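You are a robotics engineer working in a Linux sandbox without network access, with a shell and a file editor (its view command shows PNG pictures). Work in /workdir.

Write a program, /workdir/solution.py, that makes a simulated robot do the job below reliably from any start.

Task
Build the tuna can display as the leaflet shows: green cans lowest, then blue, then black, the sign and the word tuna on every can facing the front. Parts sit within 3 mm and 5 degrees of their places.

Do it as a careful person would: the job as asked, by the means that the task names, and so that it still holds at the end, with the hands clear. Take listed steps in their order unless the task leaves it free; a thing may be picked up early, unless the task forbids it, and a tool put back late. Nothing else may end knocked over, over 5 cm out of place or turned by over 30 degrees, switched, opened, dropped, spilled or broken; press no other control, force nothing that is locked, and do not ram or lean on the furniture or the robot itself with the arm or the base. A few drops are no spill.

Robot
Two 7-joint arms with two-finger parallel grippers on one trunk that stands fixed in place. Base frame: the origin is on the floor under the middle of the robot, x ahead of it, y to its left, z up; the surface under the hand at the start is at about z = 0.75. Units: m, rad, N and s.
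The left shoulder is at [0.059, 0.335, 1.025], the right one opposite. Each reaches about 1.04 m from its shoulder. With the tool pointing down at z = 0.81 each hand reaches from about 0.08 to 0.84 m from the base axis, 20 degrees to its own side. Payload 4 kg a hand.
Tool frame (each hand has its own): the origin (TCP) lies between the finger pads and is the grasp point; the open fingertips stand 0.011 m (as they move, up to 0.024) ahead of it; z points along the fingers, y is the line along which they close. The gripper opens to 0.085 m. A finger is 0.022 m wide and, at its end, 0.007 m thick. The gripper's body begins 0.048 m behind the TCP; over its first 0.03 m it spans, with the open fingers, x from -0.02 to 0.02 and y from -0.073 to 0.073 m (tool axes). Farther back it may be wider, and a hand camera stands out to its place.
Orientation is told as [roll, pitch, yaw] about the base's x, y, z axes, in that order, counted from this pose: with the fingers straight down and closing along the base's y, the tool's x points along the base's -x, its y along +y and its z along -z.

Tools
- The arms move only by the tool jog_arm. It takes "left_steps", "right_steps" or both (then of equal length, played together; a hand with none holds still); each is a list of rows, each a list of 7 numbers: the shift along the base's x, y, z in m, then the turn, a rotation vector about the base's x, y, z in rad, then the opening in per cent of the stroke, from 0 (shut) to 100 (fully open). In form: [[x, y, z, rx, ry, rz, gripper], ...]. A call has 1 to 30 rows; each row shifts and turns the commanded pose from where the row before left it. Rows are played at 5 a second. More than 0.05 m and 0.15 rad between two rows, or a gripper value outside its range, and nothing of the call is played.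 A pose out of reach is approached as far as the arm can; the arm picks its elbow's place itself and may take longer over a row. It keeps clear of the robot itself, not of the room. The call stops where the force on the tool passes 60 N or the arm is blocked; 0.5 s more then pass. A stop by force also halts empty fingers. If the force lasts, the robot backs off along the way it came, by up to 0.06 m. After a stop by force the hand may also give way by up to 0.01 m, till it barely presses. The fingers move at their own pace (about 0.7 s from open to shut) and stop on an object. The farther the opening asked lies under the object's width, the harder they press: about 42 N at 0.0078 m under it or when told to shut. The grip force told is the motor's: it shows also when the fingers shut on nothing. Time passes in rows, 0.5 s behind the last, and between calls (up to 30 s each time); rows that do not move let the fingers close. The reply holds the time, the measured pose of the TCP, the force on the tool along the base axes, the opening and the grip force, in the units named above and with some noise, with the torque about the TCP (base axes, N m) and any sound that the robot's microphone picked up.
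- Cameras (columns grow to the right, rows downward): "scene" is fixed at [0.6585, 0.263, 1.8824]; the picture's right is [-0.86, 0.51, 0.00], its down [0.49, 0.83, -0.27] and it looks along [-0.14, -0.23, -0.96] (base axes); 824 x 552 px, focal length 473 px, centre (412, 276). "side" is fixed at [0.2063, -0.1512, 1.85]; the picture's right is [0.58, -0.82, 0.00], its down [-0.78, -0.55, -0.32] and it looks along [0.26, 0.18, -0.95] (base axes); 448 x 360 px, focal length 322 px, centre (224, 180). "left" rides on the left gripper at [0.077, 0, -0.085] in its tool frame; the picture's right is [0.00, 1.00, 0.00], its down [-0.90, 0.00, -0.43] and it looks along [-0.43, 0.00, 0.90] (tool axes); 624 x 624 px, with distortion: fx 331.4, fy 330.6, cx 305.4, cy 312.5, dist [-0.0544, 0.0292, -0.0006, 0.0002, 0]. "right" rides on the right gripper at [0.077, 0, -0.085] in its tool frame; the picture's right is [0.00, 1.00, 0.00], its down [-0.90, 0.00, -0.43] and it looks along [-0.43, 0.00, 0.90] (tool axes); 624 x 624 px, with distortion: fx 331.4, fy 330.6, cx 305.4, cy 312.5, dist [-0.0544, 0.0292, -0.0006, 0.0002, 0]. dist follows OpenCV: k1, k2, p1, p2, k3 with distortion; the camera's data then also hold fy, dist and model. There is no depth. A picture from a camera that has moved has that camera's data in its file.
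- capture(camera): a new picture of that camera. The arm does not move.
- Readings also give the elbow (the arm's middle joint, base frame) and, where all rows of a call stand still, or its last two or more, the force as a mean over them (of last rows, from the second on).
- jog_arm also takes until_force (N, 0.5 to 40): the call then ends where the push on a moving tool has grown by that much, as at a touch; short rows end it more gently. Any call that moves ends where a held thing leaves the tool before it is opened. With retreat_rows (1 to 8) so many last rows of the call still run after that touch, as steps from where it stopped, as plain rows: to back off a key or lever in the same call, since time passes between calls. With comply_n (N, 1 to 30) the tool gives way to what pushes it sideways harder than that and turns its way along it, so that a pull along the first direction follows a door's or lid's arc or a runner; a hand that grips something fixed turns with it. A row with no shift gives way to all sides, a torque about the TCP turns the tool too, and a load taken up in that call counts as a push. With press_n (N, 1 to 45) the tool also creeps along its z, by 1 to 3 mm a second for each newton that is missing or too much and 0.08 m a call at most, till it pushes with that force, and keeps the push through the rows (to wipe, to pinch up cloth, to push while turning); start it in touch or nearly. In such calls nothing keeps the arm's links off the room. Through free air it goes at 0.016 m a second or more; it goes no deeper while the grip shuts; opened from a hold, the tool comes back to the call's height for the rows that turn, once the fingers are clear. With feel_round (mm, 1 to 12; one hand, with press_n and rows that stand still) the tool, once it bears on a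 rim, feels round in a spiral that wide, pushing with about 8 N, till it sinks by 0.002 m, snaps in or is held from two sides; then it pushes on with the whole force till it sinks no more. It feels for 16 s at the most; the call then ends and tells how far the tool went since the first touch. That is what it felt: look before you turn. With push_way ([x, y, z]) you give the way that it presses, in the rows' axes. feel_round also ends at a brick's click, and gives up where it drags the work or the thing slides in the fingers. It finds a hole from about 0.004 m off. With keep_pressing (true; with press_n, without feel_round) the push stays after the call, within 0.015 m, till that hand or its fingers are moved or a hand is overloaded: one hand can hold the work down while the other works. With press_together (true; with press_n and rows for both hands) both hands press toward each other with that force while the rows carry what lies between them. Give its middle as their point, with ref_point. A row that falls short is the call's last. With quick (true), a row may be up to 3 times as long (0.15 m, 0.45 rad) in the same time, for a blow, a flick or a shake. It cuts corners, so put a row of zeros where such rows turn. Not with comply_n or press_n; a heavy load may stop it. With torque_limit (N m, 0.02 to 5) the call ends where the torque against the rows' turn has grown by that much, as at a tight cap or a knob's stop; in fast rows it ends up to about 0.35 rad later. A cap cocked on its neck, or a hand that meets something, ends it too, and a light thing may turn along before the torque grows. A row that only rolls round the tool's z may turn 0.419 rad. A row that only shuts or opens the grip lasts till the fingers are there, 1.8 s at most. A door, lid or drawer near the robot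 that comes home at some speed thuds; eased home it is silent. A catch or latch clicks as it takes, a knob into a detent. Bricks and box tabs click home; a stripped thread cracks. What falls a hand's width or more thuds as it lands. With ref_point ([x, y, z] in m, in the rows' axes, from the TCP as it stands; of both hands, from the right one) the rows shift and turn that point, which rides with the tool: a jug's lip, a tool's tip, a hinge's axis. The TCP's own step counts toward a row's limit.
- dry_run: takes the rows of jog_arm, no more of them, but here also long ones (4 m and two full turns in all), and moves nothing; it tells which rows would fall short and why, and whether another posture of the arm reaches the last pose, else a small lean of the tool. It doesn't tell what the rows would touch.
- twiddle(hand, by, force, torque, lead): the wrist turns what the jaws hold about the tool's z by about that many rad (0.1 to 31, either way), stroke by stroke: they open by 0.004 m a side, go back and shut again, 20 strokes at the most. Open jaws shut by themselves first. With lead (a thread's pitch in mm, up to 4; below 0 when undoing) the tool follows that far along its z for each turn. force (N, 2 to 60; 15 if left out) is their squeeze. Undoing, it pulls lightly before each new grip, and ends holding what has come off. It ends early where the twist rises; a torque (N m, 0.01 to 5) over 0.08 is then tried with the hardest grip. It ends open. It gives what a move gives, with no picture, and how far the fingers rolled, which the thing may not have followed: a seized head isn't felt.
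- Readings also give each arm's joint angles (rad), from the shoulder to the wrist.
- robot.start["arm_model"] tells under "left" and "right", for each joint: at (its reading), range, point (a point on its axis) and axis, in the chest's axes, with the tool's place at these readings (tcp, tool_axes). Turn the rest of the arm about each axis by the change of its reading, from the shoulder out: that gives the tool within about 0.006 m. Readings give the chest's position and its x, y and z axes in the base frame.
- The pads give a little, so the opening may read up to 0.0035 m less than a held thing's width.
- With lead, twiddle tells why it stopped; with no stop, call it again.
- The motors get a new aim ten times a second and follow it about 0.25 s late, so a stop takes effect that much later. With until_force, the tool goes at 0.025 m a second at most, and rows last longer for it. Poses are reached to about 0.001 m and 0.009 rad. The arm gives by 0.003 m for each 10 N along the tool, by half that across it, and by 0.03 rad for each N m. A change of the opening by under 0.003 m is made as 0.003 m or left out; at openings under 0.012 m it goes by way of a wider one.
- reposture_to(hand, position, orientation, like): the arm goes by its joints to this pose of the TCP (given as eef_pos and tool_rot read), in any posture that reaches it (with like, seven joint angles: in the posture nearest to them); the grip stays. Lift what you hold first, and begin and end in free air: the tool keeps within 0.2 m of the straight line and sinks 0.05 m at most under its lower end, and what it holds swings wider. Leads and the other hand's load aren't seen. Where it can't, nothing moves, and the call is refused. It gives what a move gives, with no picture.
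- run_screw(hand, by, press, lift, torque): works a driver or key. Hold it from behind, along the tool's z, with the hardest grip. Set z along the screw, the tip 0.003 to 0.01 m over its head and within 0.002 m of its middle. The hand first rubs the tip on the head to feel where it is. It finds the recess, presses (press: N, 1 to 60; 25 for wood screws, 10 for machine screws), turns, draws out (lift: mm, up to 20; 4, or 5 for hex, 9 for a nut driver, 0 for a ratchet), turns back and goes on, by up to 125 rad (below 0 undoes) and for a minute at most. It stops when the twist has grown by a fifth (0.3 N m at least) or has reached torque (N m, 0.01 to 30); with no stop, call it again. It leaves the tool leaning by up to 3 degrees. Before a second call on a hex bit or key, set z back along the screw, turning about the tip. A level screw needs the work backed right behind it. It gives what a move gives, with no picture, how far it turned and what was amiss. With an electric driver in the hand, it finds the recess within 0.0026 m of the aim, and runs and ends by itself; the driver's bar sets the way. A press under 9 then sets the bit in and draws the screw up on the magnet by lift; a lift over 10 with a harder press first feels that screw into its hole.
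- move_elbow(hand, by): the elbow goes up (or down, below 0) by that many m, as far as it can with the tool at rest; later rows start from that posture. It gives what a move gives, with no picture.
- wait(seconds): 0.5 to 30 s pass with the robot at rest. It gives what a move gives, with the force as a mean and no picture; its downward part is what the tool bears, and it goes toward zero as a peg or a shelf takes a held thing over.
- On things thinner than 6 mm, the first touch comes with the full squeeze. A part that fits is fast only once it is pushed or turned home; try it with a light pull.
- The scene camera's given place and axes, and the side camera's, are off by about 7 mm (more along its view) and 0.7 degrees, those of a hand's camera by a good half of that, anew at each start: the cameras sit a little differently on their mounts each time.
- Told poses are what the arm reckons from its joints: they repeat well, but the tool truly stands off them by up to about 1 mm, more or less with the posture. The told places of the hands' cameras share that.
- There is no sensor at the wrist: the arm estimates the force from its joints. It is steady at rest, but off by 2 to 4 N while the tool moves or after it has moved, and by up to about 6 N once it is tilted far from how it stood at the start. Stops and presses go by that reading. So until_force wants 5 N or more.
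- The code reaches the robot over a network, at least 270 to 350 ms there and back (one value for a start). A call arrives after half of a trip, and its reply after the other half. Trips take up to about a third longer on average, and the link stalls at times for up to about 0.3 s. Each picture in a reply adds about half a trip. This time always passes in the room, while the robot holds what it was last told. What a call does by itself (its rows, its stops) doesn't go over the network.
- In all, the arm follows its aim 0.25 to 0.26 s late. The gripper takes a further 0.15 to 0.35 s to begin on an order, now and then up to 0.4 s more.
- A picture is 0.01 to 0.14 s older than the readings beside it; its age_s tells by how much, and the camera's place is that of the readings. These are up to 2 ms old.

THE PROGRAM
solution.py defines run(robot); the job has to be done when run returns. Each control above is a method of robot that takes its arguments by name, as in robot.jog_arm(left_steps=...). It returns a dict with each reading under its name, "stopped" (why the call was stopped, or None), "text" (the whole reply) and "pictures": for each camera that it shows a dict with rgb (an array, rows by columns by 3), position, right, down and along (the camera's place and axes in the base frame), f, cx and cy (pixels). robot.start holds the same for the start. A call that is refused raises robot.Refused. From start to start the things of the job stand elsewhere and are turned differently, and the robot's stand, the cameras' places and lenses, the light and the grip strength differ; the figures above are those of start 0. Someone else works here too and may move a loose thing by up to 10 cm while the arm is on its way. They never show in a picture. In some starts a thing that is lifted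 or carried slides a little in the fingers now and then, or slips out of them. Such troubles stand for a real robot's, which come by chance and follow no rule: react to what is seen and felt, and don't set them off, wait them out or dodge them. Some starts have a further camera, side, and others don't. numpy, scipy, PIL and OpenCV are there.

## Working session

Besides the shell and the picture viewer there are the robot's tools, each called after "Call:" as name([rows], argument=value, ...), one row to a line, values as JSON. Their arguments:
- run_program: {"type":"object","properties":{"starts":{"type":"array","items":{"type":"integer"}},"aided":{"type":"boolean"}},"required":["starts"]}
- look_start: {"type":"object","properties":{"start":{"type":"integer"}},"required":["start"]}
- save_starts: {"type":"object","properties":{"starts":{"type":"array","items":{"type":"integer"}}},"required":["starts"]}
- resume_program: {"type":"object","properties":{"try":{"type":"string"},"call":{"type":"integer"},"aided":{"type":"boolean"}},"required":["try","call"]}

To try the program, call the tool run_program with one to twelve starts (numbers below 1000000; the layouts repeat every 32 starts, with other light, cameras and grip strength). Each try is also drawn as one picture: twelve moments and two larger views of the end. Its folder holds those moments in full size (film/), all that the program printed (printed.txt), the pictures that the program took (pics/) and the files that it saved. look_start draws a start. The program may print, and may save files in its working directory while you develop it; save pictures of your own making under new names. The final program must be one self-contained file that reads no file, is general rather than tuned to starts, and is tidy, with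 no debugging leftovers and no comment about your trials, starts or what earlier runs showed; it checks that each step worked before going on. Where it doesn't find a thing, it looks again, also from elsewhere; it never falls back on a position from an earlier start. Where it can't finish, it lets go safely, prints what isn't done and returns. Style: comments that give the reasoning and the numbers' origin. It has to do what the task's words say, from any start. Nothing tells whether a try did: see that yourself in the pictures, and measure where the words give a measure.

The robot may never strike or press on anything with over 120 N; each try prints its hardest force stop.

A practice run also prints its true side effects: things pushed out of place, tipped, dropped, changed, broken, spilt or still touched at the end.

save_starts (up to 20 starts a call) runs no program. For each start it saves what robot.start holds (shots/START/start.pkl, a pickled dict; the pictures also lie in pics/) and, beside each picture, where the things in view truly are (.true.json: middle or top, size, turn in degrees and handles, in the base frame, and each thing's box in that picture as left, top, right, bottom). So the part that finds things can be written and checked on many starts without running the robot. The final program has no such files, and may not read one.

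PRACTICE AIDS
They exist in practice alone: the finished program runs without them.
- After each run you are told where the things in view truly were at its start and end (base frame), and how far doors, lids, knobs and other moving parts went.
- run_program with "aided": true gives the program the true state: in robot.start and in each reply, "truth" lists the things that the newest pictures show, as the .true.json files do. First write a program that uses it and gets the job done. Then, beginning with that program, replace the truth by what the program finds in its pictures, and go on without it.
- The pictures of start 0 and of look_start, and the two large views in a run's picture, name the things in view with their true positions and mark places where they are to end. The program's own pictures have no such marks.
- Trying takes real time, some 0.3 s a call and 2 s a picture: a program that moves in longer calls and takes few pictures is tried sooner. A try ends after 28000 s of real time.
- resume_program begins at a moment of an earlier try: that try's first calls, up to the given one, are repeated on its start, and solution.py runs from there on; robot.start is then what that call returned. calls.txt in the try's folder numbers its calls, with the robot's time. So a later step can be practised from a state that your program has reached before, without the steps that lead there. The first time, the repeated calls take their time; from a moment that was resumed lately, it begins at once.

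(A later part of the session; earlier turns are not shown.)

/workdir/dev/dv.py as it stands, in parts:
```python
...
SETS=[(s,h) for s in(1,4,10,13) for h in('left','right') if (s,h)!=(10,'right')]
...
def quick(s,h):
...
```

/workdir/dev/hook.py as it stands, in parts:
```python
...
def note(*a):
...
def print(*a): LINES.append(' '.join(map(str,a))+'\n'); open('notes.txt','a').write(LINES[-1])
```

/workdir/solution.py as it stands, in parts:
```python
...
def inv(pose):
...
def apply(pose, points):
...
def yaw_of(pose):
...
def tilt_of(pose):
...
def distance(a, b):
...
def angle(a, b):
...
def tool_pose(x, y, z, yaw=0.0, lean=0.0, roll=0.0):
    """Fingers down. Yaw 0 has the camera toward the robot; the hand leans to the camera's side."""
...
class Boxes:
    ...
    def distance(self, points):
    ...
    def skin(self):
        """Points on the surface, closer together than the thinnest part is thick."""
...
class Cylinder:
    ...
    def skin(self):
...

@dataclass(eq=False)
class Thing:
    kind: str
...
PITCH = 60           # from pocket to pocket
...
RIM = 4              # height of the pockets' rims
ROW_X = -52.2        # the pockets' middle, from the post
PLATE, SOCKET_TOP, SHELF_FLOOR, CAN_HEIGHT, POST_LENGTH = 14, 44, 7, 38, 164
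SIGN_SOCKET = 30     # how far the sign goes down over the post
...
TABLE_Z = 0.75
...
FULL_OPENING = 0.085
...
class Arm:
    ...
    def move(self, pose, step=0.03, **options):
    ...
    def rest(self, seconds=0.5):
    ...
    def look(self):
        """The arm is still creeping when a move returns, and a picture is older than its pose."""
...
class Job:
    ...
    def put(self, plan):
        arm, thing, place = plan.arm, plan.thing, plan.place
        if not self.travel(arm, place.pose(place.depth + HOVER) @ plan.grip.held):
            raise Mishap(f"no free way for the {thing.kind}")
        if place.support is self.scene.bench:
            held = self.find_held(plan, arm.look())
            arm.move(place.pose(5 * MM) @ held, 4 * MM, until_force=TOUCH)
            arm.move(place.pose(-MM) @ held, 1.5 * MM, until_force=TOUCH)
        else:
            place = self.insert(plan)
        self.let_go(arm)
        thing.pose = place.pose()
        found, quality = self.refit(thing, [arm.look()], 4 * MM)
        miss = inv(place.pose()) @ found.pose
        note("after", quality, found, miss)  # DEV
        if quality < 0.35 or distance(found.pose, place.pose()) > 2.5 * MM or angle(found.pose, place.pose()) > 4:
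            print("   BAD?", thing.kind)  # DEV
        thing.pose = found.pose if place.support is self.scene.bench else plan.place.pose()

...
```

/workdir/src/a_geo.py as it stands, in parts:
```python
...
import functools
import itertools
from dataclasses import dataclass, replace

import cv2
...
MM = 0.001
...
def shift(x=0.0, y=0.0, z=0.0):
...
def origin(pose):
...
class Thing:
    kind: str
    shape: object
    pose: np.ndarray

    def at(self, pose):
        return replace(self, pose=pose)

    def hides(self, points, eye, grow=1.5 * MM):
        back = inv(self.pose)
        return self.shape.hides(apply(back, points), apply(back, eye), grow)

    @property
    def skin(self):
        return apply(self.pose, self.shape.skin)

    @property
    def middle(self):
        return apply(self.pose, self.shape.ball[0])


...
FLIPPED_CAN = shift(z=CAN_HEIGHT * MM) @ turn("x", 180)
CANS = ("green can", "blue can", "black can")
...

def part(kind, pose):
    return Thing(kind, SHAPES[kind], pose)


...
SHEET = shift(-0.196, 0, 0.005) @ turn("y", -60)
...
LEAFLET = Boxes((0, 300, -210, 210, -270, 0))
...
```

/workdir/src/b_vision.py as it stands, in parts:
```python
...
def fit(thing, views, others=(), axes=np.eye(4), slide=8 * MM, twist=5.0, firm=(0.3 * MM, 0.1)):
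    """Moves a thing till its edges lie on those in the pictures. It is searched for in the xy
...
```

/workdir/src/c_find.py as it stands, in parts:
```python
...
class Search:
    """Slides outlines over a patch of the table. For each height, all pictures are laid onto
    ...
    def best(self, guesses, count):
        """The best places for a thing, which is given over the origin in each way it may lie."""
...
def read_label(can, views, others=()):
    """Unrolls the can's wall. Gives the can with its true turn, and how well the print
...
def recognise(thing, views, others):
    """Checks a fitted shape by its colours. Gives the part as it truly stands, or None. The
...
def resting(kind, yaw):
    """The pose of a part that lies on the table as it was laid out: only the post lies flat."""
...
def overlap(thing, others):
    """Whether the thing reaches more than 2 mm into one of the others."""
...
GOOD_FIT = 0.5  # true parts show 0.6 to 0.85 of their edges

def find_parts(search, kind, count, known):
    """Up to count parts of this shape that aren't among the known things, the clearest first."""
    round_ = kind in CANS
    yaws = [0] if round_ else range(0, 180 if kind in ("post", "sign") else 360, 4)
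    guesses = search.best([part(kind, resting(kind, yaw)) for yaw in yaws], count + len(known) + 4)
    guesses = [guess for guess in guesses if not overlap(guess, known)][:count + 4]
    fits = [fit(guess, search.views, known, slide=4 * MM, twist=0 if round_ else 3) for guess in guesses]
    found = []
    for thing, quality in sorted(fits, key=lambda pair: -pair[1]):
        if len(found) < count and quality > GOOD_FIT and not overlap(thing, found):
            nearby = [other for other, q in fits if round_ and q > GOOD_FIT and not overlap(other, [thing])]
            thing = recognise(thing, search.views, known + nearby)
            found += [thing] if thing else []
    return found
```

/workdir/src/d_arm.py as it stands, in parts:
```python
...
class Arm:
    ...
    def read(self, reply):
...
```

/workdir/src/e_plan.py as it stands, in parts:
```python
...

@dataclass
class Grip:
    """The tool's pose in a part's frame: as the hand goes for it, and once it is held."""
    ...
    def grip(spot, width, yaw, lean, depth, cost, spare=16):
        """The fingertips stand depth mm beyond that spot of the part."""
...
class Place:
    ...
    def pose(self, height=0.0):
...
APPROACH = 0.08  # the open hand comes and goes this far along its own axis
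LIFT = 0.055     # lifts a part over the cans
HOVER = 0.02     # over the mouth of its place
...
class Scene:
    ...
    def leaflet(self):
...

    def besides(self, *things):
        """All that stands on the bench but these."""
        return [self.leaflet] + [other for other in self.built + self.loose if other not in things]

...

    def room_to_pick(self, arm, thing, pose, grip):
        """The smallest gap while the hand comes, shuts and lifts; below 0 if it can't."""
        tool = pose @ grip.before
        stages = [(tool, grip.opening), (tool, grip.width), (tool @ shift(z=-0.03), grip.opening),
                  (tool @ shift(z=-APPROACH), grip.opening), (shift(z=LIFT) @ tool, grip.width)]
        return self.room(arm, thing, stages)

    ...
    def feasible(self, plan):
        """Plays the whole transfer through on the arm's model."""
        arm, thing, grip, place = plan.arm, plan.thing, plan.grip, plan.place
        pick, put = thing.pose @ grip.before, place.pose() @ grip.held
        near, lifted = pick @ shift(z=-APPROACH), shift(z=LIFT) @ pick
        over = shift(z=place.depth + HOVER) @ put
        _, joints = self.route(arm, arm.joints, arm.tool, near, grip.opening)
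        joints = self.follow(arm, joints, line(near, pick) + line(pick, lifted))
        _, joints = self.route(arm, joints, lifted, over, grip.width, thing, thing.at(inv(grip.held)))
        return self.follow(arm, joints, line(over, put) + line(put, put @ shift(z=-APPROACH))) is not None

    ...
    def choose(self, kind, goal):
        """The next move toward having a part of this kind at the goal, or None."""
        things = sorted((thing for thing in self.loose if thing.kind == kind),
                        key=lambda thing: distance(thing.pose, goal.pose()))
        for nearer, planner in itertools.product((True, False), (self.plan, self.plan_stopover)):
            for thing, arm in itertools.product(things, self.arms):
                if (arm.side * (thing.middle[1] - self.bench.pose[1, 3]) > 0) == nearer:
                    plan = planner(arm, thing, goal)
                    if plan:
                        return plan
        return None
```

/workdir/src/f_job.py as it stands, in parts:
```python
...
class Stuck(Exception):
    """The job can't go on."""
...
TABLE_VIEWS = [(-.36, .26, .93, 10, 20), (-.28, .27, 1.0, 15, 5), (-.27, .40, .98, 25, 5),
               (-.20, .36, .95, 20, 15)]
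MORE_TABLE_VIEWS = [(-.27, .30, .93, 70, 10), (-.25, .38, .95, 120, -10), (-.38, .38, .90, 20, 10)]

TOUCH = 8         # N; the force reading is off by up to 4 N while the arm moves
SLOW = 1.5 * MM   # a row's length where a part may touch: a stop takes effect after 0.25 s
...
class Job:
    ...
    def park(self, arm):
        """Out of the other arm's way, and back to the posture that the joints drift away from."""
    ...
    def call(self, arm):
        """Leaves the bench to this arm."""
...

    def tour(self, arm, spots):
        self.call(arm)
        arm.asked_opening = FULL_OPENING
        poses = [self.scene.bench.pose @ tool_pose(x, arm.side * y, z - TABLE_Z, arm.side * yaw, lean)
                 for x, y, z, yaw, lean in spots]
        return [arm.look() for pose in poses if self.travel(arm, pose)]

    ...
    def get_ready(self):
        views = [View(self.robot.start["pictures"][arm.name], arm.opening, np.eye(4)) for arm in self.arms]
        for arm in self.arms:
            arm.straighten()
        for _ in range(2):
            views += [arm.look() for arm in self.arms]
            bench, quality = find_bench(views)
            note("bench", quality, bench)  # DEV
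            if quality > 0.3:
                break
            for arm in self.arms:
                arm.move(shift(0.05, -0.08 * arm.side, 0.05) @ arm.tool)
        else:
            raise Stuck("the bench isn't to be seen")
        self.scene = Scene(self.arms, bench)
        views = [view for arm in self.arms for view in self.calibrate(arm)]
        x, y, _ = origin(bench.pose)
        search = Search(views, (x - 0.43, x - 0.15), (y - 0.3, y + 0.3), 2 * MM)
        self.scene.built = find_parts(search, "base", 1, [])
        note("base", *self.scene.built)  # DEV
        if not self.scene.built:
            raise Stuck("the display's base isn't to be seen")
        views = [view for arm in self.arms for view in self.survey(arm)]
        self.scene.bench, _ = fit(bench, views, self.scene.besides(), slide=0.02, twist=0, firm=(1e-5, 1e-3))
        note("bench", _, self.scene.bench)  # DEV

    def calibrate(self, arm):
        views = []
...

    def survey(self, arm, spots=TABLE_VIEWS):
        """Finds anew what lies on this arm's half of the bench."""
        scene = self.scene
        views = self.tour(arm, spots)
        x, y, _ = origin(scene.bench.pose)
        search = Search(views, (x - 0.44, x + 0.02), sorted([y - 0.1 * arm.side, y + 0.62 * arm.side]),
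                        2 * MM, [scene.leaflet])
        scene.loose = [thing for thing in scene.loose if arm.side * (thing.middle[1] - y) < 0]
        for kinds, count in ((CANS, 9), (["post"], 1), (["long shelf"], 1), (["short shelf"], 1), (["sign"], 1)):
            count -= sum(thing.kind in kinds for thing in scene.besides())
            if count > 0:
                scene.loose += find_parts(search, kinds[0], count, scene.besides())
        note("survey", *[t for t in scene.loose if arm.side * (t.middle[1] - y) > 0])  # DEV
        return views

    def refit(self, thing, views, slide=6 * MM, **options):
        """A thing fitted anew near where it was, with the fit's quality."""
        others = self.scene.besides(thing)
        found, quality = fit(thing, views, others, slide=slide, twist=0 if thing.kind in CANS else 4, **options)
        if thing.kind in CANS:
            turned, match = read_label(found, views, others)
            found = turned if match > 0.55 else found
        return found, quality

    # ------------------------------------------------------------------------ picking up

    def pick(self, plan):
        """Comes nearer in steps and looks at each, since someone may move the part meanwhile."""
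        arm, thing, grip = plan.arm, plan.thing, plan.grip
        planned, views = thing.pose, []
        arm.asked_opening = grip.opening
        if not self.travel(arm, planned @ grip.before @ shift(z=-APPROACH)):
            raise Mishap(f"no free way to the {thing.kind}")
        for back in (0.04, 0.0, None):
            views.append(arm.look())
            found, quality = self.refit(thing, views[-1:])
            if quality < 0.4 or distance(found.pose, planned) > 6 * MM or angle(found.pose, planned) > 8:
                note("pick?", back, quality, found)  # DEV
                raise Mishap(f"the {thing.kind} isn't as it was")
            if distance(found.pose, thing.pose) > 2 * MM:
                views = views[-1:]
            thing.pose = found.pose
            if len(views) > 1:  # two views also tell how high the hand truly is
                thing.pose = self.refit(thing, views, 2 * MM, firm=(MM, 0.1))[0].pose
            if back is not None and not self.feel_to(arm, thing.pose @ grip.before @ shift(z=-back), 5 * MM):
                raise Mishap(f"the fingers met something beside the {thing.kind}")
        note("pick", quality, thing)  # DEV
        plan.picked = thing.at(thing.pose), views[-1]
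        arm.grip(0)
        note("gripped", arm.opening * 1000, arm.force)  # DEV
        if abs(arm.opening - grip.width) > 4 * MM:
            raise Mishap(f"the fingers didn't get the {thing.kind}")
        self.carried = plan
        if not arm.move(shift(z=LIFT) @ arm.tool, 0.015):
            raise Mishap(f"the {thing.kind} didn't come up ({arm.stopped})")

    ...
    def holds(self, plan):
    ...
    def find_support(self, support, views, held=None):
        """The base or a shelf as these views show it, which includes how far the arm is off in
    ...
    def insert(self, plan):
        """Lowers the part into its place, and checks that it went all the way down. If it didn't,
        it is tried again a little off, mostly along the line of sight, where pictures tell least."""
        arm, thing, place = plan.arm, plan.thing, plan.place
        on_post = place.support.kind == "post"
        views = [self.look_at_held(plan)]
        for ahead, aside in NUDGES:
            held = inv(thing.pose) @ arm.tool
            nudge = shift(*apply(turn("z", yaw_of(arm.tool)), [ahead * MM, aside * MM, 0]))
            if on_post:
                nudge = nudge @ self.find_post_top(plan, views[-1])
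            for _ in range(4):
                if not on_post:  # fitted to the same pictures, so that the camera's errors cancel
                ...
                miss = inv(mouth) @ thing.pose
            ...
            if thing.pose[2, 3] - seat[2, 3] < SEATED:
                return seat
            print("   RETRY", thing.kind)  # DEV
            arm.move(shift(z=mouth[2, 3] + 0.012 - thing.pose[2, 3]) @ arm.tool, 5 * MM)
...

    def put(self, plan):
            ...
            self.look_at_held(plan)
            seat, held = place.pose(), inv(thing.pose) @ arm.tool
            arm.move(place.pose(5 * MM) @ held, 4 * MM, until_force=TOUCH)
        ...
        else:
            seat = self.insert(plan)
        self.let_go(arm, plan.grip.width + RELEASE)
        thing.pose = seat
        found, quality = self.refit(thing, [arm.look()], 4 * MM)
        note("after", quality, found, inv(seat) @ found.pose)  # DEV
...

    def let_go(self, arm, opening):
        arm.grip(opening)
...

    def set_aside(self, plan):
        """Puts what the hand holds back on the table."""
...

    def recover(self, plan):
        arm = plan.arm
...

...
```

```bash
cd /workdir && cat dev/hook.py dev/dv.py dev/tsurvey.py dev/build.py
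```

```text
# ---- dev hook
import pickle, time, traceback, resource
NAMES={'display base':'base','display post':'post','small sweet corn can':'green can','small spring water can':'blue can','small hot pepper can':'black can','long shelf':'long shelf','short shelf':'short shelf','display sign':'sign'}
class Rec:
    def __init__(s,r): s._r=r; s.start=r.start; s.Refused=r.Refused; s.n=0; s.pic=0; s.truth=r.start.get('truth'); s.last=r.start; s.log=[]; s.all=[]
    def __getattr__(s,n):
        def f(**k):
            r=getattr(s._r,n)(**k); s.n+=1
            if n=='capture':
                s.truth=r.get('truth'); s.pic=s.n; s.all=(s.all+[s.truth])[-6:]
                s.log.append(('pic',s.n,k['camera'],{a:b for a,b in r['pictures'][k['camera']].items() if a!='rgb'},s.last[k['camera']+'_opening'],s.truth))
            else:
                s.last=r
                h='left' if 'left_steps' in k else 'right'
                if r['stopped']: print(f'{s.n} stop' if 'as was asked' in r['stopped'] else f'   STOP {s.n} '+r['stopped'][:110],r['stopped'][:17],r[h+'_contact_force'],r[h+'_joint angles'][5])
                ex={a:b for a,b in r.items() if not a.startswith(('left','right','chest','stopped')) and a not in('text','truth','pictures','stopped','t','taken')}
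                if ex: print('   EXTRA',s.n,str(ex)[:300])
            return r
        return f
def fmt(v,d=1): return '['+' '.join(f'{x:.{d}f}' for x in v)+']'
def note(*a):
    out=[]
    for x in a:
        if isinstance(x,Thing):
            tr=sum(REC.all,[]) if a[0] in('survey','base') and REC.truth is not None else REC.truth
            T=[t for t in tr or [] if NAMES.get(t['name'])==x.kind]
            if T:
                t=min(T,key=lambda t:np.linalg.norm(t['centre']-x.middle));dy=wrap(yaw_of(x.pose)-t['yaw']-90)
                if x.kind=='post': dy=wrap(2*dy)/2
                out.append(f"{x.kind} err{fmt((x.middle-t['centre'])*1000)} {dy:.1f}d"+(f" tilt{t['tilt']}" if t['tilt']%90 else ''))
            else: out.append(f'{x.kind}@{fmt(x.middle*1000)} {yaw_of(x.pose):.1f}d')
        elif isinstance(x,np.ndarray) and x.shape==(4,4): out.append(fmt(origin(x)*1000)+fmt(np.degrees(rotation_between(np.eye(4),x))))
        elif isinstance(x,np.ndarray): out.append(fmt(x,2 if len(x)==7 else 1))
        elif isinstance(x,(float,np.floating)): out.append(f'{x:.2f}')
        else: out.append(str(x)[:150])
    print(f"{REC.n}/{REC.pic} t{REC.last['t']:.0f}",*out)
    if JOB and JOB[0].scene:
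        S=JOB[0].scene
        REC.log.append(('state',REC.n,a[0],S.bench.pose,[(t.kind,t.pose) for t in S.built],[(t.kind,t.pose) for t in S.loose],[(r.mount_error,r.tool,r.joints) for r in S.arms],[(x.kind,x.pose) for x in a if isinstance(x,Thing)]))
_run=run;JOB=[];_init=Job.__init__
def _i(self,robot): _init(self,robot); JOB[:]=[self]
Job.__init__=_i
def run(robot):
    global REC
    REC=Rec(robot)
    try: _run(REC)
    except Exception: traceback.print_exc()
    finally:
        pickle.dump(REC.log,open('log.pkl','wb'))
        open('notes.txt','w').write(''.join(LINES)); _print(''.join(l for l in LINES if not l[0].isdigit())[-600:],'calls',REC.n,'t',REC.last['t'],'cpu %.0f'%time.process_time(),'MB',resource.getrusage(0).ru_maxrss//1024)
_print=print;LINES=[]
def print(*a): LINES.append(' '.join(map(str,a))+'\n'); open('notes.txt','a').write(LINES[-1])
import sys; sys.path.insert(0,'/workdir/src')
import pickle,time
from c_find import *
from mont import mont
np.set_printoptions(precision=2,suppress=True,linewidth=200)
NAMES={'display base':'base','display post':'post','small sweet corn can':'green can','small spring water can':'blue can','small hot pepper can':'black can','long shelf':'long shelf','short shelf':'short shelf','display sign':'sign'}
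def true_thing(t):
    k=NAMES[t['name']];P=shift(*t['centre'][:2],t['foot_top_z'][0])@turn('z',t['yaw']+90)
    if k=='base':P=P@shift(0.034)
    if 'shelf' in k:P=P@shift(0.035)
    if k=='post':P=shift(*t['centre'])@turn('z',t['yaw']+90)@turn('y',t['tilt'])
    return part(k,P)
def truths(E):
    o={}
    for e in E:
        for t in e['truth']: o[t['name'],tuple(t['centre'])]=t
    lf=[t for t in o.values() if t['name']=='leaflet']
    return [true_thing(t) for t in o.values() if t['name'] in NAMES],lf[0]['centre'] if lf else None
def overlay(view,things,others=(),scale=4,pad=12,gamma=0.7,size=None,draw=True):
    U=[]
    for t in things:
        p,_=t.shape.edges(apply(inv(t.pose),view.eye));p=apply(t.pose,p);p=p[view.sees(p,[o for o in others if o is not t])];U.append(view.project(p))
    U=np.concatenate(U)
    if not len(U): return np.zeros((10,10,3),np.uint8)
    lo=np.maximum(U.min(0)-pad,0).astype(int);hi=np.minimum(U.max(0)+pad,624).astype(int)
    if size: scale=size/max(hi-lo)
    im=(255*(view.rgb[lo[1]:hi[1],lo[0]:hi[0]]/255)**gamma).astype(np.uint8)
    im=cv2.resize(im,None,fx=scale,fy=scale,interpolation=cv2.INTER_CUBIC)
    if draw:
        for u in U: cv2.circle(im,tuple(np.rint(((u-lo+0.5)*scale-0.5)*16).astype(int)),16,(255,0,0),-1,cv2.LINE_AA,4)
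    return np.ascontiguousarray(im[::-1,::-1])
def load(s,h,run='004'):
    L=pickle.load(open(f'/workdir/runs/{run}_start{s}/log.pkl','rb'));T,lf=truths(L)
    E=[e for e in L if e['hand']==h]
    sheet=shift(lf[0]-0.0967,lf[1],0.755)@turn('y',-60)
    err,sc=calibrate([View(e['pic'],e['opening'],np.eye(4)) for e in E if e['tag']=='cal'],sheet)
    V=[View(e['pic'],e['opening'],err) for e in E]
    for v,e in zip(V,E): v.tag=e['tag']
    return V,T,err,sc,sheet
SETS=[(s,h) for s in(1,4,10,13) for h in('left','right') if (s,h)!=(10,'right')]
import os
def quick(s,h):
    L=pickle.load(open(f'/workdir/runs/004_start{s}/log.pkl','rb'));T,lf=truths(L)
    err,sc=pickle.load(open('/workdir/dev/cal.pkl','rb'))[s,h]
    V=[]
    for e in L:
        if e['hand']==h: v=View(e['pic'],e['opening'],err);v.tag=e['tag'];v.T=truths([e])[0];V.append(v)
    return V,T,lf
from PIL import Image
import glob
class Run:
    def __init__(s,name):
        s.dir=glob.glob(f'/workdir/runs/{name}*')[0] if not os.path.isdir(f'/workdir/runs/{name}') else f'/workdir/runs/{name}';s.log=pickle.load(open(s.dir+'/log.pkl','rb'))
        s.pics={e[1]:e for e in s.log if e[0]=='pic'};s.states=[e for e in s.log if e[0]=='state']
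        s.files=dict(zip(s.pics,sorted((f for f in glob.glob(s.dir+'/pics/*.png') if '/000_' not in f),key=lambda f:int(f.split('/')[-1].split('_')[0]))))
        s.err={h:s.states[-1][6][i][0] for i,h in enumerate(('left','right'))}
    def view(s,n):
        _,_,h,p,op,tr=s.pics[n];p=dict(p,rgb=np.array(Image.open(s.files[n]).convert('RGB')))
        v=View(p,op,s.err[h]);v.T=truths([{'truth':tr}])[0] if tr else [];v.truth=tr;v.name=h;return v
    def state(s,n,k=0):
        e=[e for e in s.states if e[1]>=n][k]
        class O:pass
        o=O();o.tag=e[2];o.bench=e[3];o.built=[part(*t) for t in e[4]];o.loose=[part(*t) for t in e[5]];o.tool={h:e[6][i][1] for i,h in enumerate(('left','right'))};o.joints={h:e[6][i][2] for i,h in enumerate(('left','right'))};o.found=[part(*t) for t in e[7] if t[0] in SHAPES];o.leaflet=Thing('leaflet',LEAFLET,o.bench@SHEET);return o
    def show(s,ns,cols=4,scale=0.7,out='m.png'):
        ims=[]
        for n in ns:
            im=np.ascontiguousarray((255*(s.view(n).rgb/255)**0.75).astype(np.uint8)[::-1,::-1]);cv2.putText(im,str(n),(5,25),0,0.8,(255,255,0),2);ims.append(im)
        mont(ims,cols,out,scale)
from dv import *
import resource
for s,h in SETS:
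    V,T,lf=quick(s,h);side=1 if h=='left' else -1;t0=time.time()
    bench=shift(lf[0]+.0995,lf[1],.75);x,y,_=origin(bench);leaf=Thing('leaflet',LEAFLET,bench@SHEET)
    S=Search([v for v in V if v.tag=='cal'],(x-.43,x-.15),(y-.3,y+.3),2*MM);found=find_parts(S,'base',1,[]);Q=[fit(found[0],S.views)[1]]
    S=Search([v for v in V if v.tag=='survey'],(x-.44,x+.02),sorted([y-.1*side,y+.62*side]),2*MM,[leaf])
    for kinds,c in ((CANS,9),(['post'],1),(['long shelf'],1),(['short shelf'],1),(['sign'],1)): found+=find_parts(S,kinds[0],c,[leaf]+found)
    dt=time.time()-t0;out=[]
    for i,t in enumerate(found):
        u=min(T,key=lambda u:np.linalg.norm(u.middle-t.middle));q=Q[0] if i==0 else refine(t,S.views,[o for o in found if o is not t],np.eye(4),0,(MM,.1))[1]
        out.append(f"{t.kind[:3]}{'' if u.kind==t.kind else '!!'} {np.linalg.norm(u.middle-t.middle)*1000:.1f}/{wrap(yaw_of(t.pose)-yaw_of(u.pose)):.0f}/{q:.2f}")
    print(s,h,'%.0fs'%dt,len(found),sum(u.kind=='base' or side*(u.middle[1]-y)>0 for u in T),*out)
print(resource.getrusage(0).ru_maxrss//1024)
import sys,re,glob
def cat(dev):
    return ''.join(''.join(l for l in open(f) if '# DEV' not in l or (dev and not l.startswith('from '))) for f in sorted(glob.glob('/workdir/src/*.py')))
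if __name__=='__main__':
    extra=sys.argv[1:]
    open('/workdir/solution.py','w').write(cat(False) if extra==['final'] else cat(True)+''.join(open(f).read() for f in ['/workdir/dev/hook.py']+extra))
```

```bash
cd /workdir/dev && cat > t.py <<'E'
from dv import *
s,h=1,'left'
V,T,lf=quick(s,h);side=1
bench=shift(lf[0]+.0995,lf[1],.75);x,y,_=origin(bench);leaf=Thing('leaflet',LEAFLET,bench@SHEET)
S=Search([v for v in V if v.tag=='survey'],(x-.44,x+.02),sorted([y-.1*side,y+.62*side]),2*MM,[leaf])
for t in T: print(t.kind,t.middle*1000)
G=S.best([part(CANS[0],resting(CANS[0],0))],14)
fits=[fit(g,S.views,[leaf],slide=4*MM,twist=0) for g in G]
for t,q in fits:
    nearby=[o for o,qq in fits if qq>GOOD_FIT and not overlap(o,[t])]
    print(t.middle*1000,round(q,2),len(nearby),overlap(t,[leaf]),[round(read_label(part('green can',p),S.views,[leaf]+nearby)[1],2) for p in (t.pose,t.pose@FLIPPED_CAN)])
print([(t.kind,t.middle) for t in find_parts(S,CANS[0],9,[leaf])])
E
python3 t.py
```

```text
base [601.7  56.  772. ]
post [ 746. -400.  756.]
green can [581. 265. 769.]
green can [582. 399. 769.]
green can [666. 270. 769.]
green can [806. 363. 769.]
long shelf [795.94 515.67 755.5 ]
blue can [ 581. -143.  769.]
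blue can [ 563. -246.  769.]
blue can [ 584. -362.  769.]
short shelf [ 776.67 -259.    755.5 ]
black can [ 666. -150.  769.]
black can [ 656. -258.  769.]
sign [ 875. -292.  775.]
[580.37 263.91 769.12] 0.77 3 False [np.float64(0.75), np.float64(0.71)]
[665.43 268.3  769.05] 0.77 3 False [np.float64(0.79), np.float64(0.3)]
[805.86 361.43 769.06] 0.75 3 False [np.float64(0.76), np.float64(0.38)]
[581.95 397.81 769.05] 0.78 3 False [0.0, 0.0]
[723.42 476.1  769.  ] 0.23 4 False [np.float64(0.34), np.float64(0.32)]
[569.47 173.28 769.  ] 0.26 4 False [np.float64(0.25), np.float64(0.21)]
[829.86 492.14 769.  ] 0.25 4 False [np.float64(0.11), np.float64(0.12)]
[581.37 150.86 769.  ] 0.28 4 False [np.float64(0.18), np.float64(0.16)]
[777.24 485.8  769.  ] 0.24 4 False [np.float64(0.23), np.float64(0.22)]
[771.3  532.24 769.  ] 0.25 4 False [np.float64(0.15), np.float64(0.14)]
[777.35 360.1  768.98] 0.32 3 False [np.float64(0.14), np.float64(0.16)]
[568.87 110.62 769.  ] 0.26 4 False [np.float64(0.29), np.float64(0.33)]
[625.01  83.96 769.  ] 0.23 4 False [np.float64(0.2), np.float64(0.2)]
[527.02 597.38 769.  ] 0.09 4 False [np.float64(0.27), np.float64(0.31)]
[('green can', array([0.67, 0.27, 0.77])), ('green can', array([0.58, 0.26, 0.77])), ('green can', array([0.81, 0.36, 0.77]))]
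```

```bash
cd /workdir && python3 - <<'E'
import re
p='src/c_find.py';s=open(p).read()
i=s.index('def find_parts')
s=s[:i]+'''def ways_to_rest(kind):
    yaws = [0] if kind in CANS else range(0, 180 if kind in ("post", "sign") else 360, 4)
    return [part(kind, resting(kind, yaw)) for yaw in yaws]


def find_parts(search, wanted, known):
    """Those of the wanted kinds that are in sight besides the known things. One shelf's outline
    half fits the other shelf, so the clearest fits claim their spots first."""
    fits, wanted = [], list(wanted)
    for kind, count in Counter(CANS[0] if kind in CANS else kind for kind in wanted).items():
        guesses = search.best(ways_to_rest(kind), count + len(known) + 4)
        guesses = [guess for guess in guesses if not overlap(guess, known)][:count + 4]
        fits += [fit(guess, search.views, known, slide=4 * MM, twist=0 if kind in CANS else 3)
                 for guess in guesses]
    likely = [thing for thing, quality in sorted(fits, key=lambda pair: -pair[1]) if quality > GOOD_FIT]
    found = []
    for thing in likely:
        if not overlap(thing, found):
            nearby = [other for other in likely if not overlap(other, [thing])]
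            thing = recognise(thing, search.views, known + nearby)
            if thing and thing.kind in wanted:
                wanted.remove(thing.kind)
                found.append(thing)
    return found


'''
open(p,'w').write(s)
p='src/a_geo.py';s=open(p).read()
s=s.replace("import itertools\n","import itertools\nfrom collections import Counter\n")
s=s.replace('''

def part(kind, pose):''','''
KIT = Counter({"base": 1, "post": 1, "green can": 4, "long shelf": 1, "blue can": 3,
               "short shelf": 1, "black can": 2, "sign": 1})


def part(kind, pose):''').replace("}\n\nKIT","}\nKIT")
open(p,'w').write(s)
p='src/e_plan.py';s=open(p).read()
s=s.replace('''    def besides(self, *things):''','''    @property
    def missing(self):
        return list((KIT - Counter(thing.kind for thing in self.built + self.loose)).elements())

    def is_near(self, arm, thing):
        return arm.side * (thing.middle[1] - self.bench.pose[1, 3]) > 0

    def besides(self, *things):''')
s=s.replace("if (arm.side * (thing.middle[1] - self.bench.pose[1, 3]) > 0) == nearer:","if self.is_near(arm, thing) == nearer:")
open(p,'w').write(s)
p='src/f_job.py';s=open(p).read()
s=s.replace('find_parts(search, "base", 1, [])','find_parts(search, ["base"], [])')
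a=s.index('    def survey(');b=s.index('    def refit(')
s=s[:a]+'''    def survey(self, arm, spots=TABLE_VIEWS):
        """Checks what lies on this arm's half of the bench, and looks for what is missing."""
        scene = self.scene
        views = self.tour(arm, spots)
        for thing in [thing for thing in scene.loose if scene.is_near(arm, thing)]:
            found, quality = self.refit(thing, views)
            thing.pose = found.pose
            if quality < GOOD_FIT:
                note("gone", thing.kind, quality)  # DEV
                scene.loose.remove(thing)
        x, y, _ = origin(scene.bench.pose)
        search = Search(views, (x - 0.44, x + 0.02), sorted([y - 0.1 * arm.side, y + 0.62 * arm.side]),
                        2 * MM, [scene.leaflet])
        scene.loose += find_parts(search, scene.missing, scene.besides())
        note("survey", *[t for t in scene.loose if scene.is_near(arm, t)])  # DEV
        return views

    def find_missing(self, first):
        """Looks for parts that aren't accounted for, first with this arm, then from elsewhere."""
        arms = sorted(self.arms, key=lambda arm: arm is not first)
        for spots, arm in itertools.product((TABLE_VIEWS, MORE_TABLE_VIEWS), arms):
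            if self.scene.missing:
                print("   MISSING", self.scene.missing)  # DEV
                self.survey(arm, spots)

'''+s[b:]
s=s.replace('''        note("bench", _, self.scene.bench)  # DEV
''','''        note("bench", _, self.scene.bench)  # DEV
        self.find_missing(self.arms[1])
''')
s=s.replace('''        self.survey(arm)

    # ---''','''        self.survey(arm)
        self.find_missing(arm)

    # ---''')
open(p,'w').write(s)
p='dev/tsurvey.py';s=open(p).read()
s=s.replace("find_parts(S,'base',1,[])","find_parts(S,['base'],[])")
s=re.sub(r"    for kinds,c in .*\n","    found+=find_parts(S,list(KIT.elements())[1:],[leaf]+found)\n",s)
open(p,'w').write(s)
E
cd dev && python3 tsurvey.py
```

```text
1 left 10s 5 6 bas 1.4/-1/0.86 gre 1.8/-0/0.78 gre 1.3/-1/0.76 gre 1.6/1/0.76 lon 5.1/0/0.67
1 right 12s 8 9 bas 1.1/-1/0.86 pos 1.1/-1/0.96 blu 0.7/1/0.85 sig 1.7/180/0.85 bla 0.5/0/0.81 bla 0.8/0/0.81 sho 0.4/-1/0.78 blu 0.6/-0/0.76
4 left 13s 5 6 bas 1.2/-0/0.79 gre 0.8/0/0.69 gre 0.3/-1/0.67 gre 0.2/-1/0.62 lon 0.8/-0/0.59
4 right 13s 8 9 bas 1.0/-0/0.81 pos 1.0/-180/0.92 bla 1.0/-0/0.77 blu 1.4/-1/0.76 blu 1.0/1/0.74 sig 1.4/-0/0.74 sho 1.7/-0/0.70 bla 0.9/-0/0.70
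10 left 12s 5 6 bas 0.6/-0/0.87 gre 1.7/2/0.83 gre 1.4/0/0.78 lon 3.6/0/0.80 gre 2.4/1/0.75
13 left 13s 5 6 bas 1.4/-0/0.85 gre 1.1/-0/0.81 lon 2.0/0/0.82 gre 0.3/1/0.73 gre 0.9/-1/0.76
13 right 12s 8 9 bas 1.1/-0/0.88 blu 0.5/0/0.86 pos 0.9/180/0.86 blu 0.2/-2/0.83 bla 0.8/-1/0.85 sig 0.7/0/0.82 sho 0.6/-0/0.79 bla 0.8/0/0.80
279
```

```bash
cd /workdir/dev && cat > t.py <<'E'
from dv import *
for s,h in SETS:
  V,T,lf=quick(s,h);side=1 if h=='left' else -1
  V=[v for v in V if v.tag=='survey']
  if s==1: print([v.eye for v in V])
  for t in T:
    if t.kind in CANS and side*(t.middle[1]-lf[1])>0:
        f,q=fit(t,V,[o for o in T if o is not t],twist=0)
        m=[round(float(read_label(part(t.kind,p),V,[o for o in T if o is not t])[1]),2) for p in (f.pose,f.pose@FLIPPED_CAN)]
        if m[0]<.6 or m[1]>m[0]-.1: print(s,h,t.kind,t.middle*1000,round(q,2),m)
E
python3 t.py
```

```text
[array([0.54, 0.31, 1.08]), array([0.56, 0.43, 1.06]), array([0.61, 0.39, 1.03])]
1 left green can [581. 265. 769.] 0.76 [0.75, 0.71]
1 left green can [582. 399. 769.] 0.78 [0.0, 0.0]
[array([ 0.54, -0.19,  1.08]), array([ 0.56, -0.31,  1.05]), array([ 0.62, -0.27,  1.02])]
1 right blue can [ 581. -143.  769.] 0.85 [0.63, 0.55]
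1 right blue can [ 563. -246.  769.] 0.85 [0.0, 0.0]
4 left green can [578. 167. 769.] 0.68 [0.8, 0.75]
4 left green can [567. 284. 769.] 0.59 [0.0, 0.0]
4 right blue can [ 570. -250.  769.] 0.73 [0.7, 0.65]
4 right blue can [ 586. -335.  769.] 0.75 [0.0, 0.0]
4 right blue can [ 611. -420.  769.] 0.74 [0.72, 0.7]
10 left green can [499. 127. 769.] 0.73 [0.73, 0.69]
10 left green can [507. 205. 769.] 0.86 [0.0, 0.0]
13 left green can [573. 278. 769.] 0.82 [0.0, 0.0]
13 right blue can [ 578. -188.  769.] 0.86 [0.74, 0.65]
13 right blue can [ 594. -285.  769.] 0.81 [0.0, 0.0]
13 right blue can [ 576. -373.  769.] 0.84 [0.69, 0.67]
```

```bash
cd /workdir && python3 - <<'E'
p='src/e_plan.py';s=open(p).read()
s=s.replace('''@dataclass
class Place:''','''@dataclass(eq=False)
class Place:''')
s=s.replace('''    def room_to_pick(self, arm, thing, pose, grip):''','''    def lift(self, pose):
        """The move that frees a part at this pose: over the cans, or all the way off the post."""
        below = apply(self.built[0].pose, [0, 0, (PLATE + POST_LENGTH) * MM]) - origin(pose)
        return shift(z=below[2] + HOVER if np.hypot(*below[:2]) < 0.01 else LIFT)

    def room_to_pick(self, arm, thing, pose, grip):''')
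s=s.replace("(shift(z=LIFT) @ tool, grip.width)]","(self.lift(pose) @ tool, grip.width)]")
s=s.replace("shift(z=LIFT) @ pick","self.lift(thing.pose) @ pick")
open(p,'w').write(s)

p='src/f_job.py';s=open(p).read()
s=s.replace('''(-.38, .38, .90, 20, 10)]
''','''(-.38, .38, .90, 20, 10)]
DISPLAY_VIEWS = [(-.12, .06, .83, 15, 35), (-.12, -.06, .83, -5, 35)]  # from the post's axis
''')
s=s.replace('''    def tour(self, arm, spots):
        self.call(arm)
        arm.asked_opening = FULL_OPENING
        poses = [self.scene.bench.pose @ tool_pose(x, arm.side * y, z - TABLE_Z, arm.side * yaw, lean)
''','''    def tour(self, arm, spots, frame=None):
        self.call(arm)
        arm.asked_opening = FULL_OPENING
        frame = self.scene.bench.pose if frame is None else frame
        poses = [frame @ tool_pose(x, arm.side * y, z - TABLE_Z, arm.side * yaw, lean)
''')
s=s.replace('''        views = [view for arm in self.arms for view in self.calibrate(arm)]
        x, y, _ = origin(bench.pose)
        search = Search(views, (x - 0.43, x - 0.15), (y - 0.3, y + 0.3), 2 * MM)
        self.scene.built = find_parts(search, ["base"], [])
        note("base", *self.scene.built)  # DEV
        if not self.scene.built:
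            raise Stuck("the display's base isn't to be seen")
''','''        self.scene.built = [self.find_base([view for arm in self.arms for view in self.calibrate(arm)])]
''')
s=s.replace('''    def survey(self, arm,''','''    def find_base(self, views):
        x, y, _ = origin(self.scene.bench.pose)
        for arm in (*self.arms, None):
            found = find_parts(Search(views, (x - 0.43, x - 0.15), (y - 0.3, y + 0.3), 2 * MM), ["base"], [])
            note("base", *found)  # DEV
            if found:
                return found[0]
            views = arm and self.tour(arm, np.add(TABLE_VIEWS, [-0.04, -0.27, 0.04, 0, 0]))
        raise Stuck("the display's base isn't to be seen")

    def survey(self, arm,''')
s=s.replace('''        for thing in [thing for thing in scene.loose if scene.is_near(arm, thing)]:
''','''        on_table = [thing for thing in scene.loose if thing.skin[:, 2].min() < TABLE_Z + 5 * MM]
        for thing in [thing for thing in on_table if scene.is_near(arm, thing)]:
''')
s=s.replace("if not arm.move(shift(z=LIFT) @ arm.tool, 0.015):","if not arm.move(self.scene.lift(thing.pose) @ arm.tool, 0.015):")
a=s.index("        thing.pose = seat\n");b=s.index("    def let_go(")
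s=s[:a]+'''        thing.pose = place.pose()

'''+s[b:]
s=s.replace("seat, held = place.pose(), inv(thing.pose) @ arm.tool","held = inv(thing.pose) @ arm.tool").replace("seat = self.insert(plan)","self.insert(plan)").replace("                return seat\n","                return\n")
a=s.index("    def recover(")
s=s[:a]+'''    def empty_hand(self, plan):
        """Leaves a transfer that went wrong, with the part put down if it is still held."""
        arm = plan.arm
        arm.rest(1.0)
        if self.carried and self.holds(plan):
            self.set_aside(plan)
        elif self.carried:
            self.carried = None
            self.scene.loose.remove(plan.thing)
            arm.look()  # DEV
            arm.move(shift(z=LIFT) @ arm.tool)
        elif distance(arm.tool, plan.thing.pose @ plan.grip.before) < APPROACH - 0.01:
            self.let_go(arm, plan.grip.opening)

    # ------------------------------------------------------------------------ the steps

    def install(self, kind, goal):
        """Brings a part of this kind to the goal. Gives the plan that did it."""
        for _ in range(7):
            for arm in self.arms:
                self.park(arm)
            plan = self.scene.choose(kind, goal)
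            if plan is None:
                raise Stuck(f"there is no {kind} that a hand can bring")
            note("PLAN", kind, plan.arm.name, plan.place is goal, yaw_of(plan.grip.held), 180 - tilt_of(plan.grip.held))  # DEV
            try:
                self.pick(plan)
                self.put(plan)
            except Mishap as mishap:
                print(mishap)
                self.empty_hand(plan)
                self.survey(plan.arm)
                self.find_missing(plan.arm)
                continue
            if plan.place is goal:
                self.scene.loose.remove(plan.thing)
                self.scene.built.append(plan.thing)
                return plan
        raise Stuck(f"the {kind} won't go to its place")

    def misplaced(self, plans):
        """Looks at the display from the front. Gives the plans whose parts don't sit right."""
        base, arm = self.scene.built[0], plans[-1].arm
        views = self.tour(arm, DISPLAY_VIEWS, shift(*base.pose[:2, 3], plans[0].thing.middle[2]))
        as_seen = self.find_support(base, views).pose @ inv(base.pose)
        faulty = []
        for plan in plans:
            thing, seat = plan.thing, as_seen @ plan.place.pose()
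            thing.pose = seat
            found, quality = self.refit(thing, views, firm=(MM, 1))
            note("review", quality, found, inv(seat) @ found.pose)  # DEV
            thing.pose = plan.place.pose()
            if quality < 0.35 or distance(found.pose, seat) > 3 * MM or angle(found.pose, seat) > 3.5:
                print("   BAD?", thing.kind)  # DEV
                thing.pose = inv(as_seen) @ found.pose
                faulty.append(plan)
        return faulty

    def step(self, kind, *goals):
        """One step of the leaflet. What doesn't sit right is taken out and put in again."""
        done = {}
        for _ in range(3):
            for goal in goals:
                done[goal] = done.get(goal) or self.install(kind, goal)
            for plan in self.misplaced(list(done.values())):
                self.scene.built.remove(plan.thing)
                self.scene.loose.append(done.pop(plan.place).thing)
            if len(done) == len(goals):
                return done[goal].thing
        raise Stuck(f"the {kind} won't sit right")

    def build(self):
        self.get_ready()
        tier = base = self.scene.built[0]
        post = self.step("post", Place(base, shift(z=(PLATE + POST_LENGTH / 2) * MM), (SOCKET_TOP - PLATE) * MM))

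        def on_post(depth):
            return Place(post, shift(z=(POST_LENGTH / 2 - depth) * MM), depth * MM)

        floor, free = PLATE, POST_LENGTH
        for kind, count, shelf_kind in zip(CANS, (4, 3, 2), ("long shelf", "short shelf", None)):
            row = sorted((np.arange(count) - (count - 1) / 2) * PITCH, key=abs)
            self.step(kind, *(Place(tier, shift(ROW_X * MM, y * MM, floor * MM), RIM * MM) for y in row))
            free -= CAN_HEIGHT
            if shelf_kind:
                tier = self.step(shelf_kind, on_post(free))
                floor, free = SHELF_FLOOR, free - SHELF_FLOOR
        self.step("sign", on_post(SIGN_SOCKET))
        for arm in self.arms:
            self.park(arm)


def run(robot):
    job = Job(robot)
    try:
        job.build()
    except Stuck as reason:
        print("Not done:", reason)
'''
open(p,'w').write(s)
E
cat dev/fake.py; python3 dev/build.py; python3 -c "import ast;ast.parse(open('solution.py').read())"; python3 -m pyflakes solution.py 2>&1 | head; free -m
```

```text
import sys; sys.path.insert(0,'/workdir/src')
from dv import *
from e_plan import *
import json,glob
class R: pass
def layout(s):
    r=R();r.start=pickle.load(open(f'/workdir/shots/{s}/start.pkl','rb'))
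    T,lf=truths([{'truth':json.load(open(f))['things']} for f in glob.glob(f'/workdir/shots/{s}/pics/*.true.json')])
    base=[t for t in T if t.kind=='base'][0]
    if lf: B=Thing('bench',BENCH,shift(lf[0]+.0995,lf[1],.75))
    else: B,_=find_bench([View(r.start['pictures'][h],0.085,np.eye(4)) for h in('left','right')])
    arms=[Arm(r,'left'),Arm(r,'right')]
    S=Scene(arms,B);S.built=[base];S.loose=[t for t in T if t is not base]
    return S
def park(a):
    a.tool=tool_pose(0.36,a.side*0.33,1.08,a.side*20,20)
    q=np.array([0,0.1,0,1.6,0,1.2,2.7]);a.joints=a.follow(q,line(a.chain(q)[0],a.tool))[-1]
def describe(p):
    z=-p[:3,2];return f'yaw{yaw_of(p):.0f} lean{np.degrees(np.arccos(z[2])):.0f}@{np.degrees(np.arctan2(z[1],z[0])):.0f}'
def sim(s,verbose=False):
    S=layout(s);base=S.built[0];out=[]
    for a in S.arms: park(a)
    def install(kind,goal):
        t0=time.time();legs=0
        if not any(t.kind==kind for t in S.loose):
            out.append(kind+' absent');t=part(kind,goal.pose());S.built.append(t);return t
        for k in range(4):
            p=S.choose(kind,goal)
            if p is None: break
            a,t,g=p.arm,p.thing,p.grip
            pick,put=t.pose@g.before,p.place.pose()@g.held;near,lifted=pick@shift(z=-APPROACH),shift(z=LIFT)@pick;over=shift(z=p.place.depth+HOVER)@put
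            p1,j=S.route(a,a.joints,a.tool,near,g.opening);j1=S.follow(a,j,line(near,pick));j=S.follow(a,j1,line(pick,lifted))
            p2,j=S.route(a,j,lifted,over,g.width,t,t.at(inv(g.held)));j2=S.follow(a,j,line(over,put))
            Q=a.follow(a.joints,p1+line(near,pick)+line(pick,lifted)+p2+line(over,put))
            if verbose: print(kind,a.name,describe(pick),'->',describe(put),len(p1),len(p2),f'zmax {max(x[2,3] for x in p2):.2f} gaps {S.room_to_pick(a,t,t.pose,g)*1e3:.0f} {S.room_to_place(a,t,p.place,g)*1e3:.0f} q6min {abs(Q[:,5]).min():.2f}',j1[2:],j2[2:])
            t.pose=p.place.pose();legs+=1
            a.tool=put@shift(z=-APPROACH);a.joints=S.follow(a,j2,line(put,a.tool))
            park(a)
            if p.place is goal: break
        else: p=None
        if p is None: t=[t for t in S.loose if t.kind==kind][0];t.pose=goal.pose()
        out.append(f"{kind[:3]}:{legs if p else 'FAIL'}({time.time()-t0:.0f})")
        S.loose.remove(t);S.built.append(t);return t
    post=install('post',Place(base,shift(z=(PLATE+82)*MM),0.032))
    sup,floor,z=base,PLATE,PLATE
    for kind,n,sh in (('green can',4,'long shelf'),('blue can',3,'short shelf'),('black can',2,None)):
        for y in sorted((np.arange(n)-(n-1)/2)*PITCH,key=abs): install(kind,Place(sup,shift(ROW_X*MM,y*MM,floor*MM),RIM*MM))
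        z+=38
        if sh: sup=install(sh,Place(base,shift(z=z*MM),(176-z)*MM));floor=7;z+=7
    install('sign',Place(base,shift(z=0.146),0.03))
    print(s,*out,flush=True)
if __name__=='__main__':
    for s in sys.argv[1:]: sim(int(s),len(sys.argv)<=3)
python3.13: No module named pyflakes
               total        used        free      shared  buff/cache   available
Mem:            3984         336        3480          13         387        3648
Swap:              0           0           0
```

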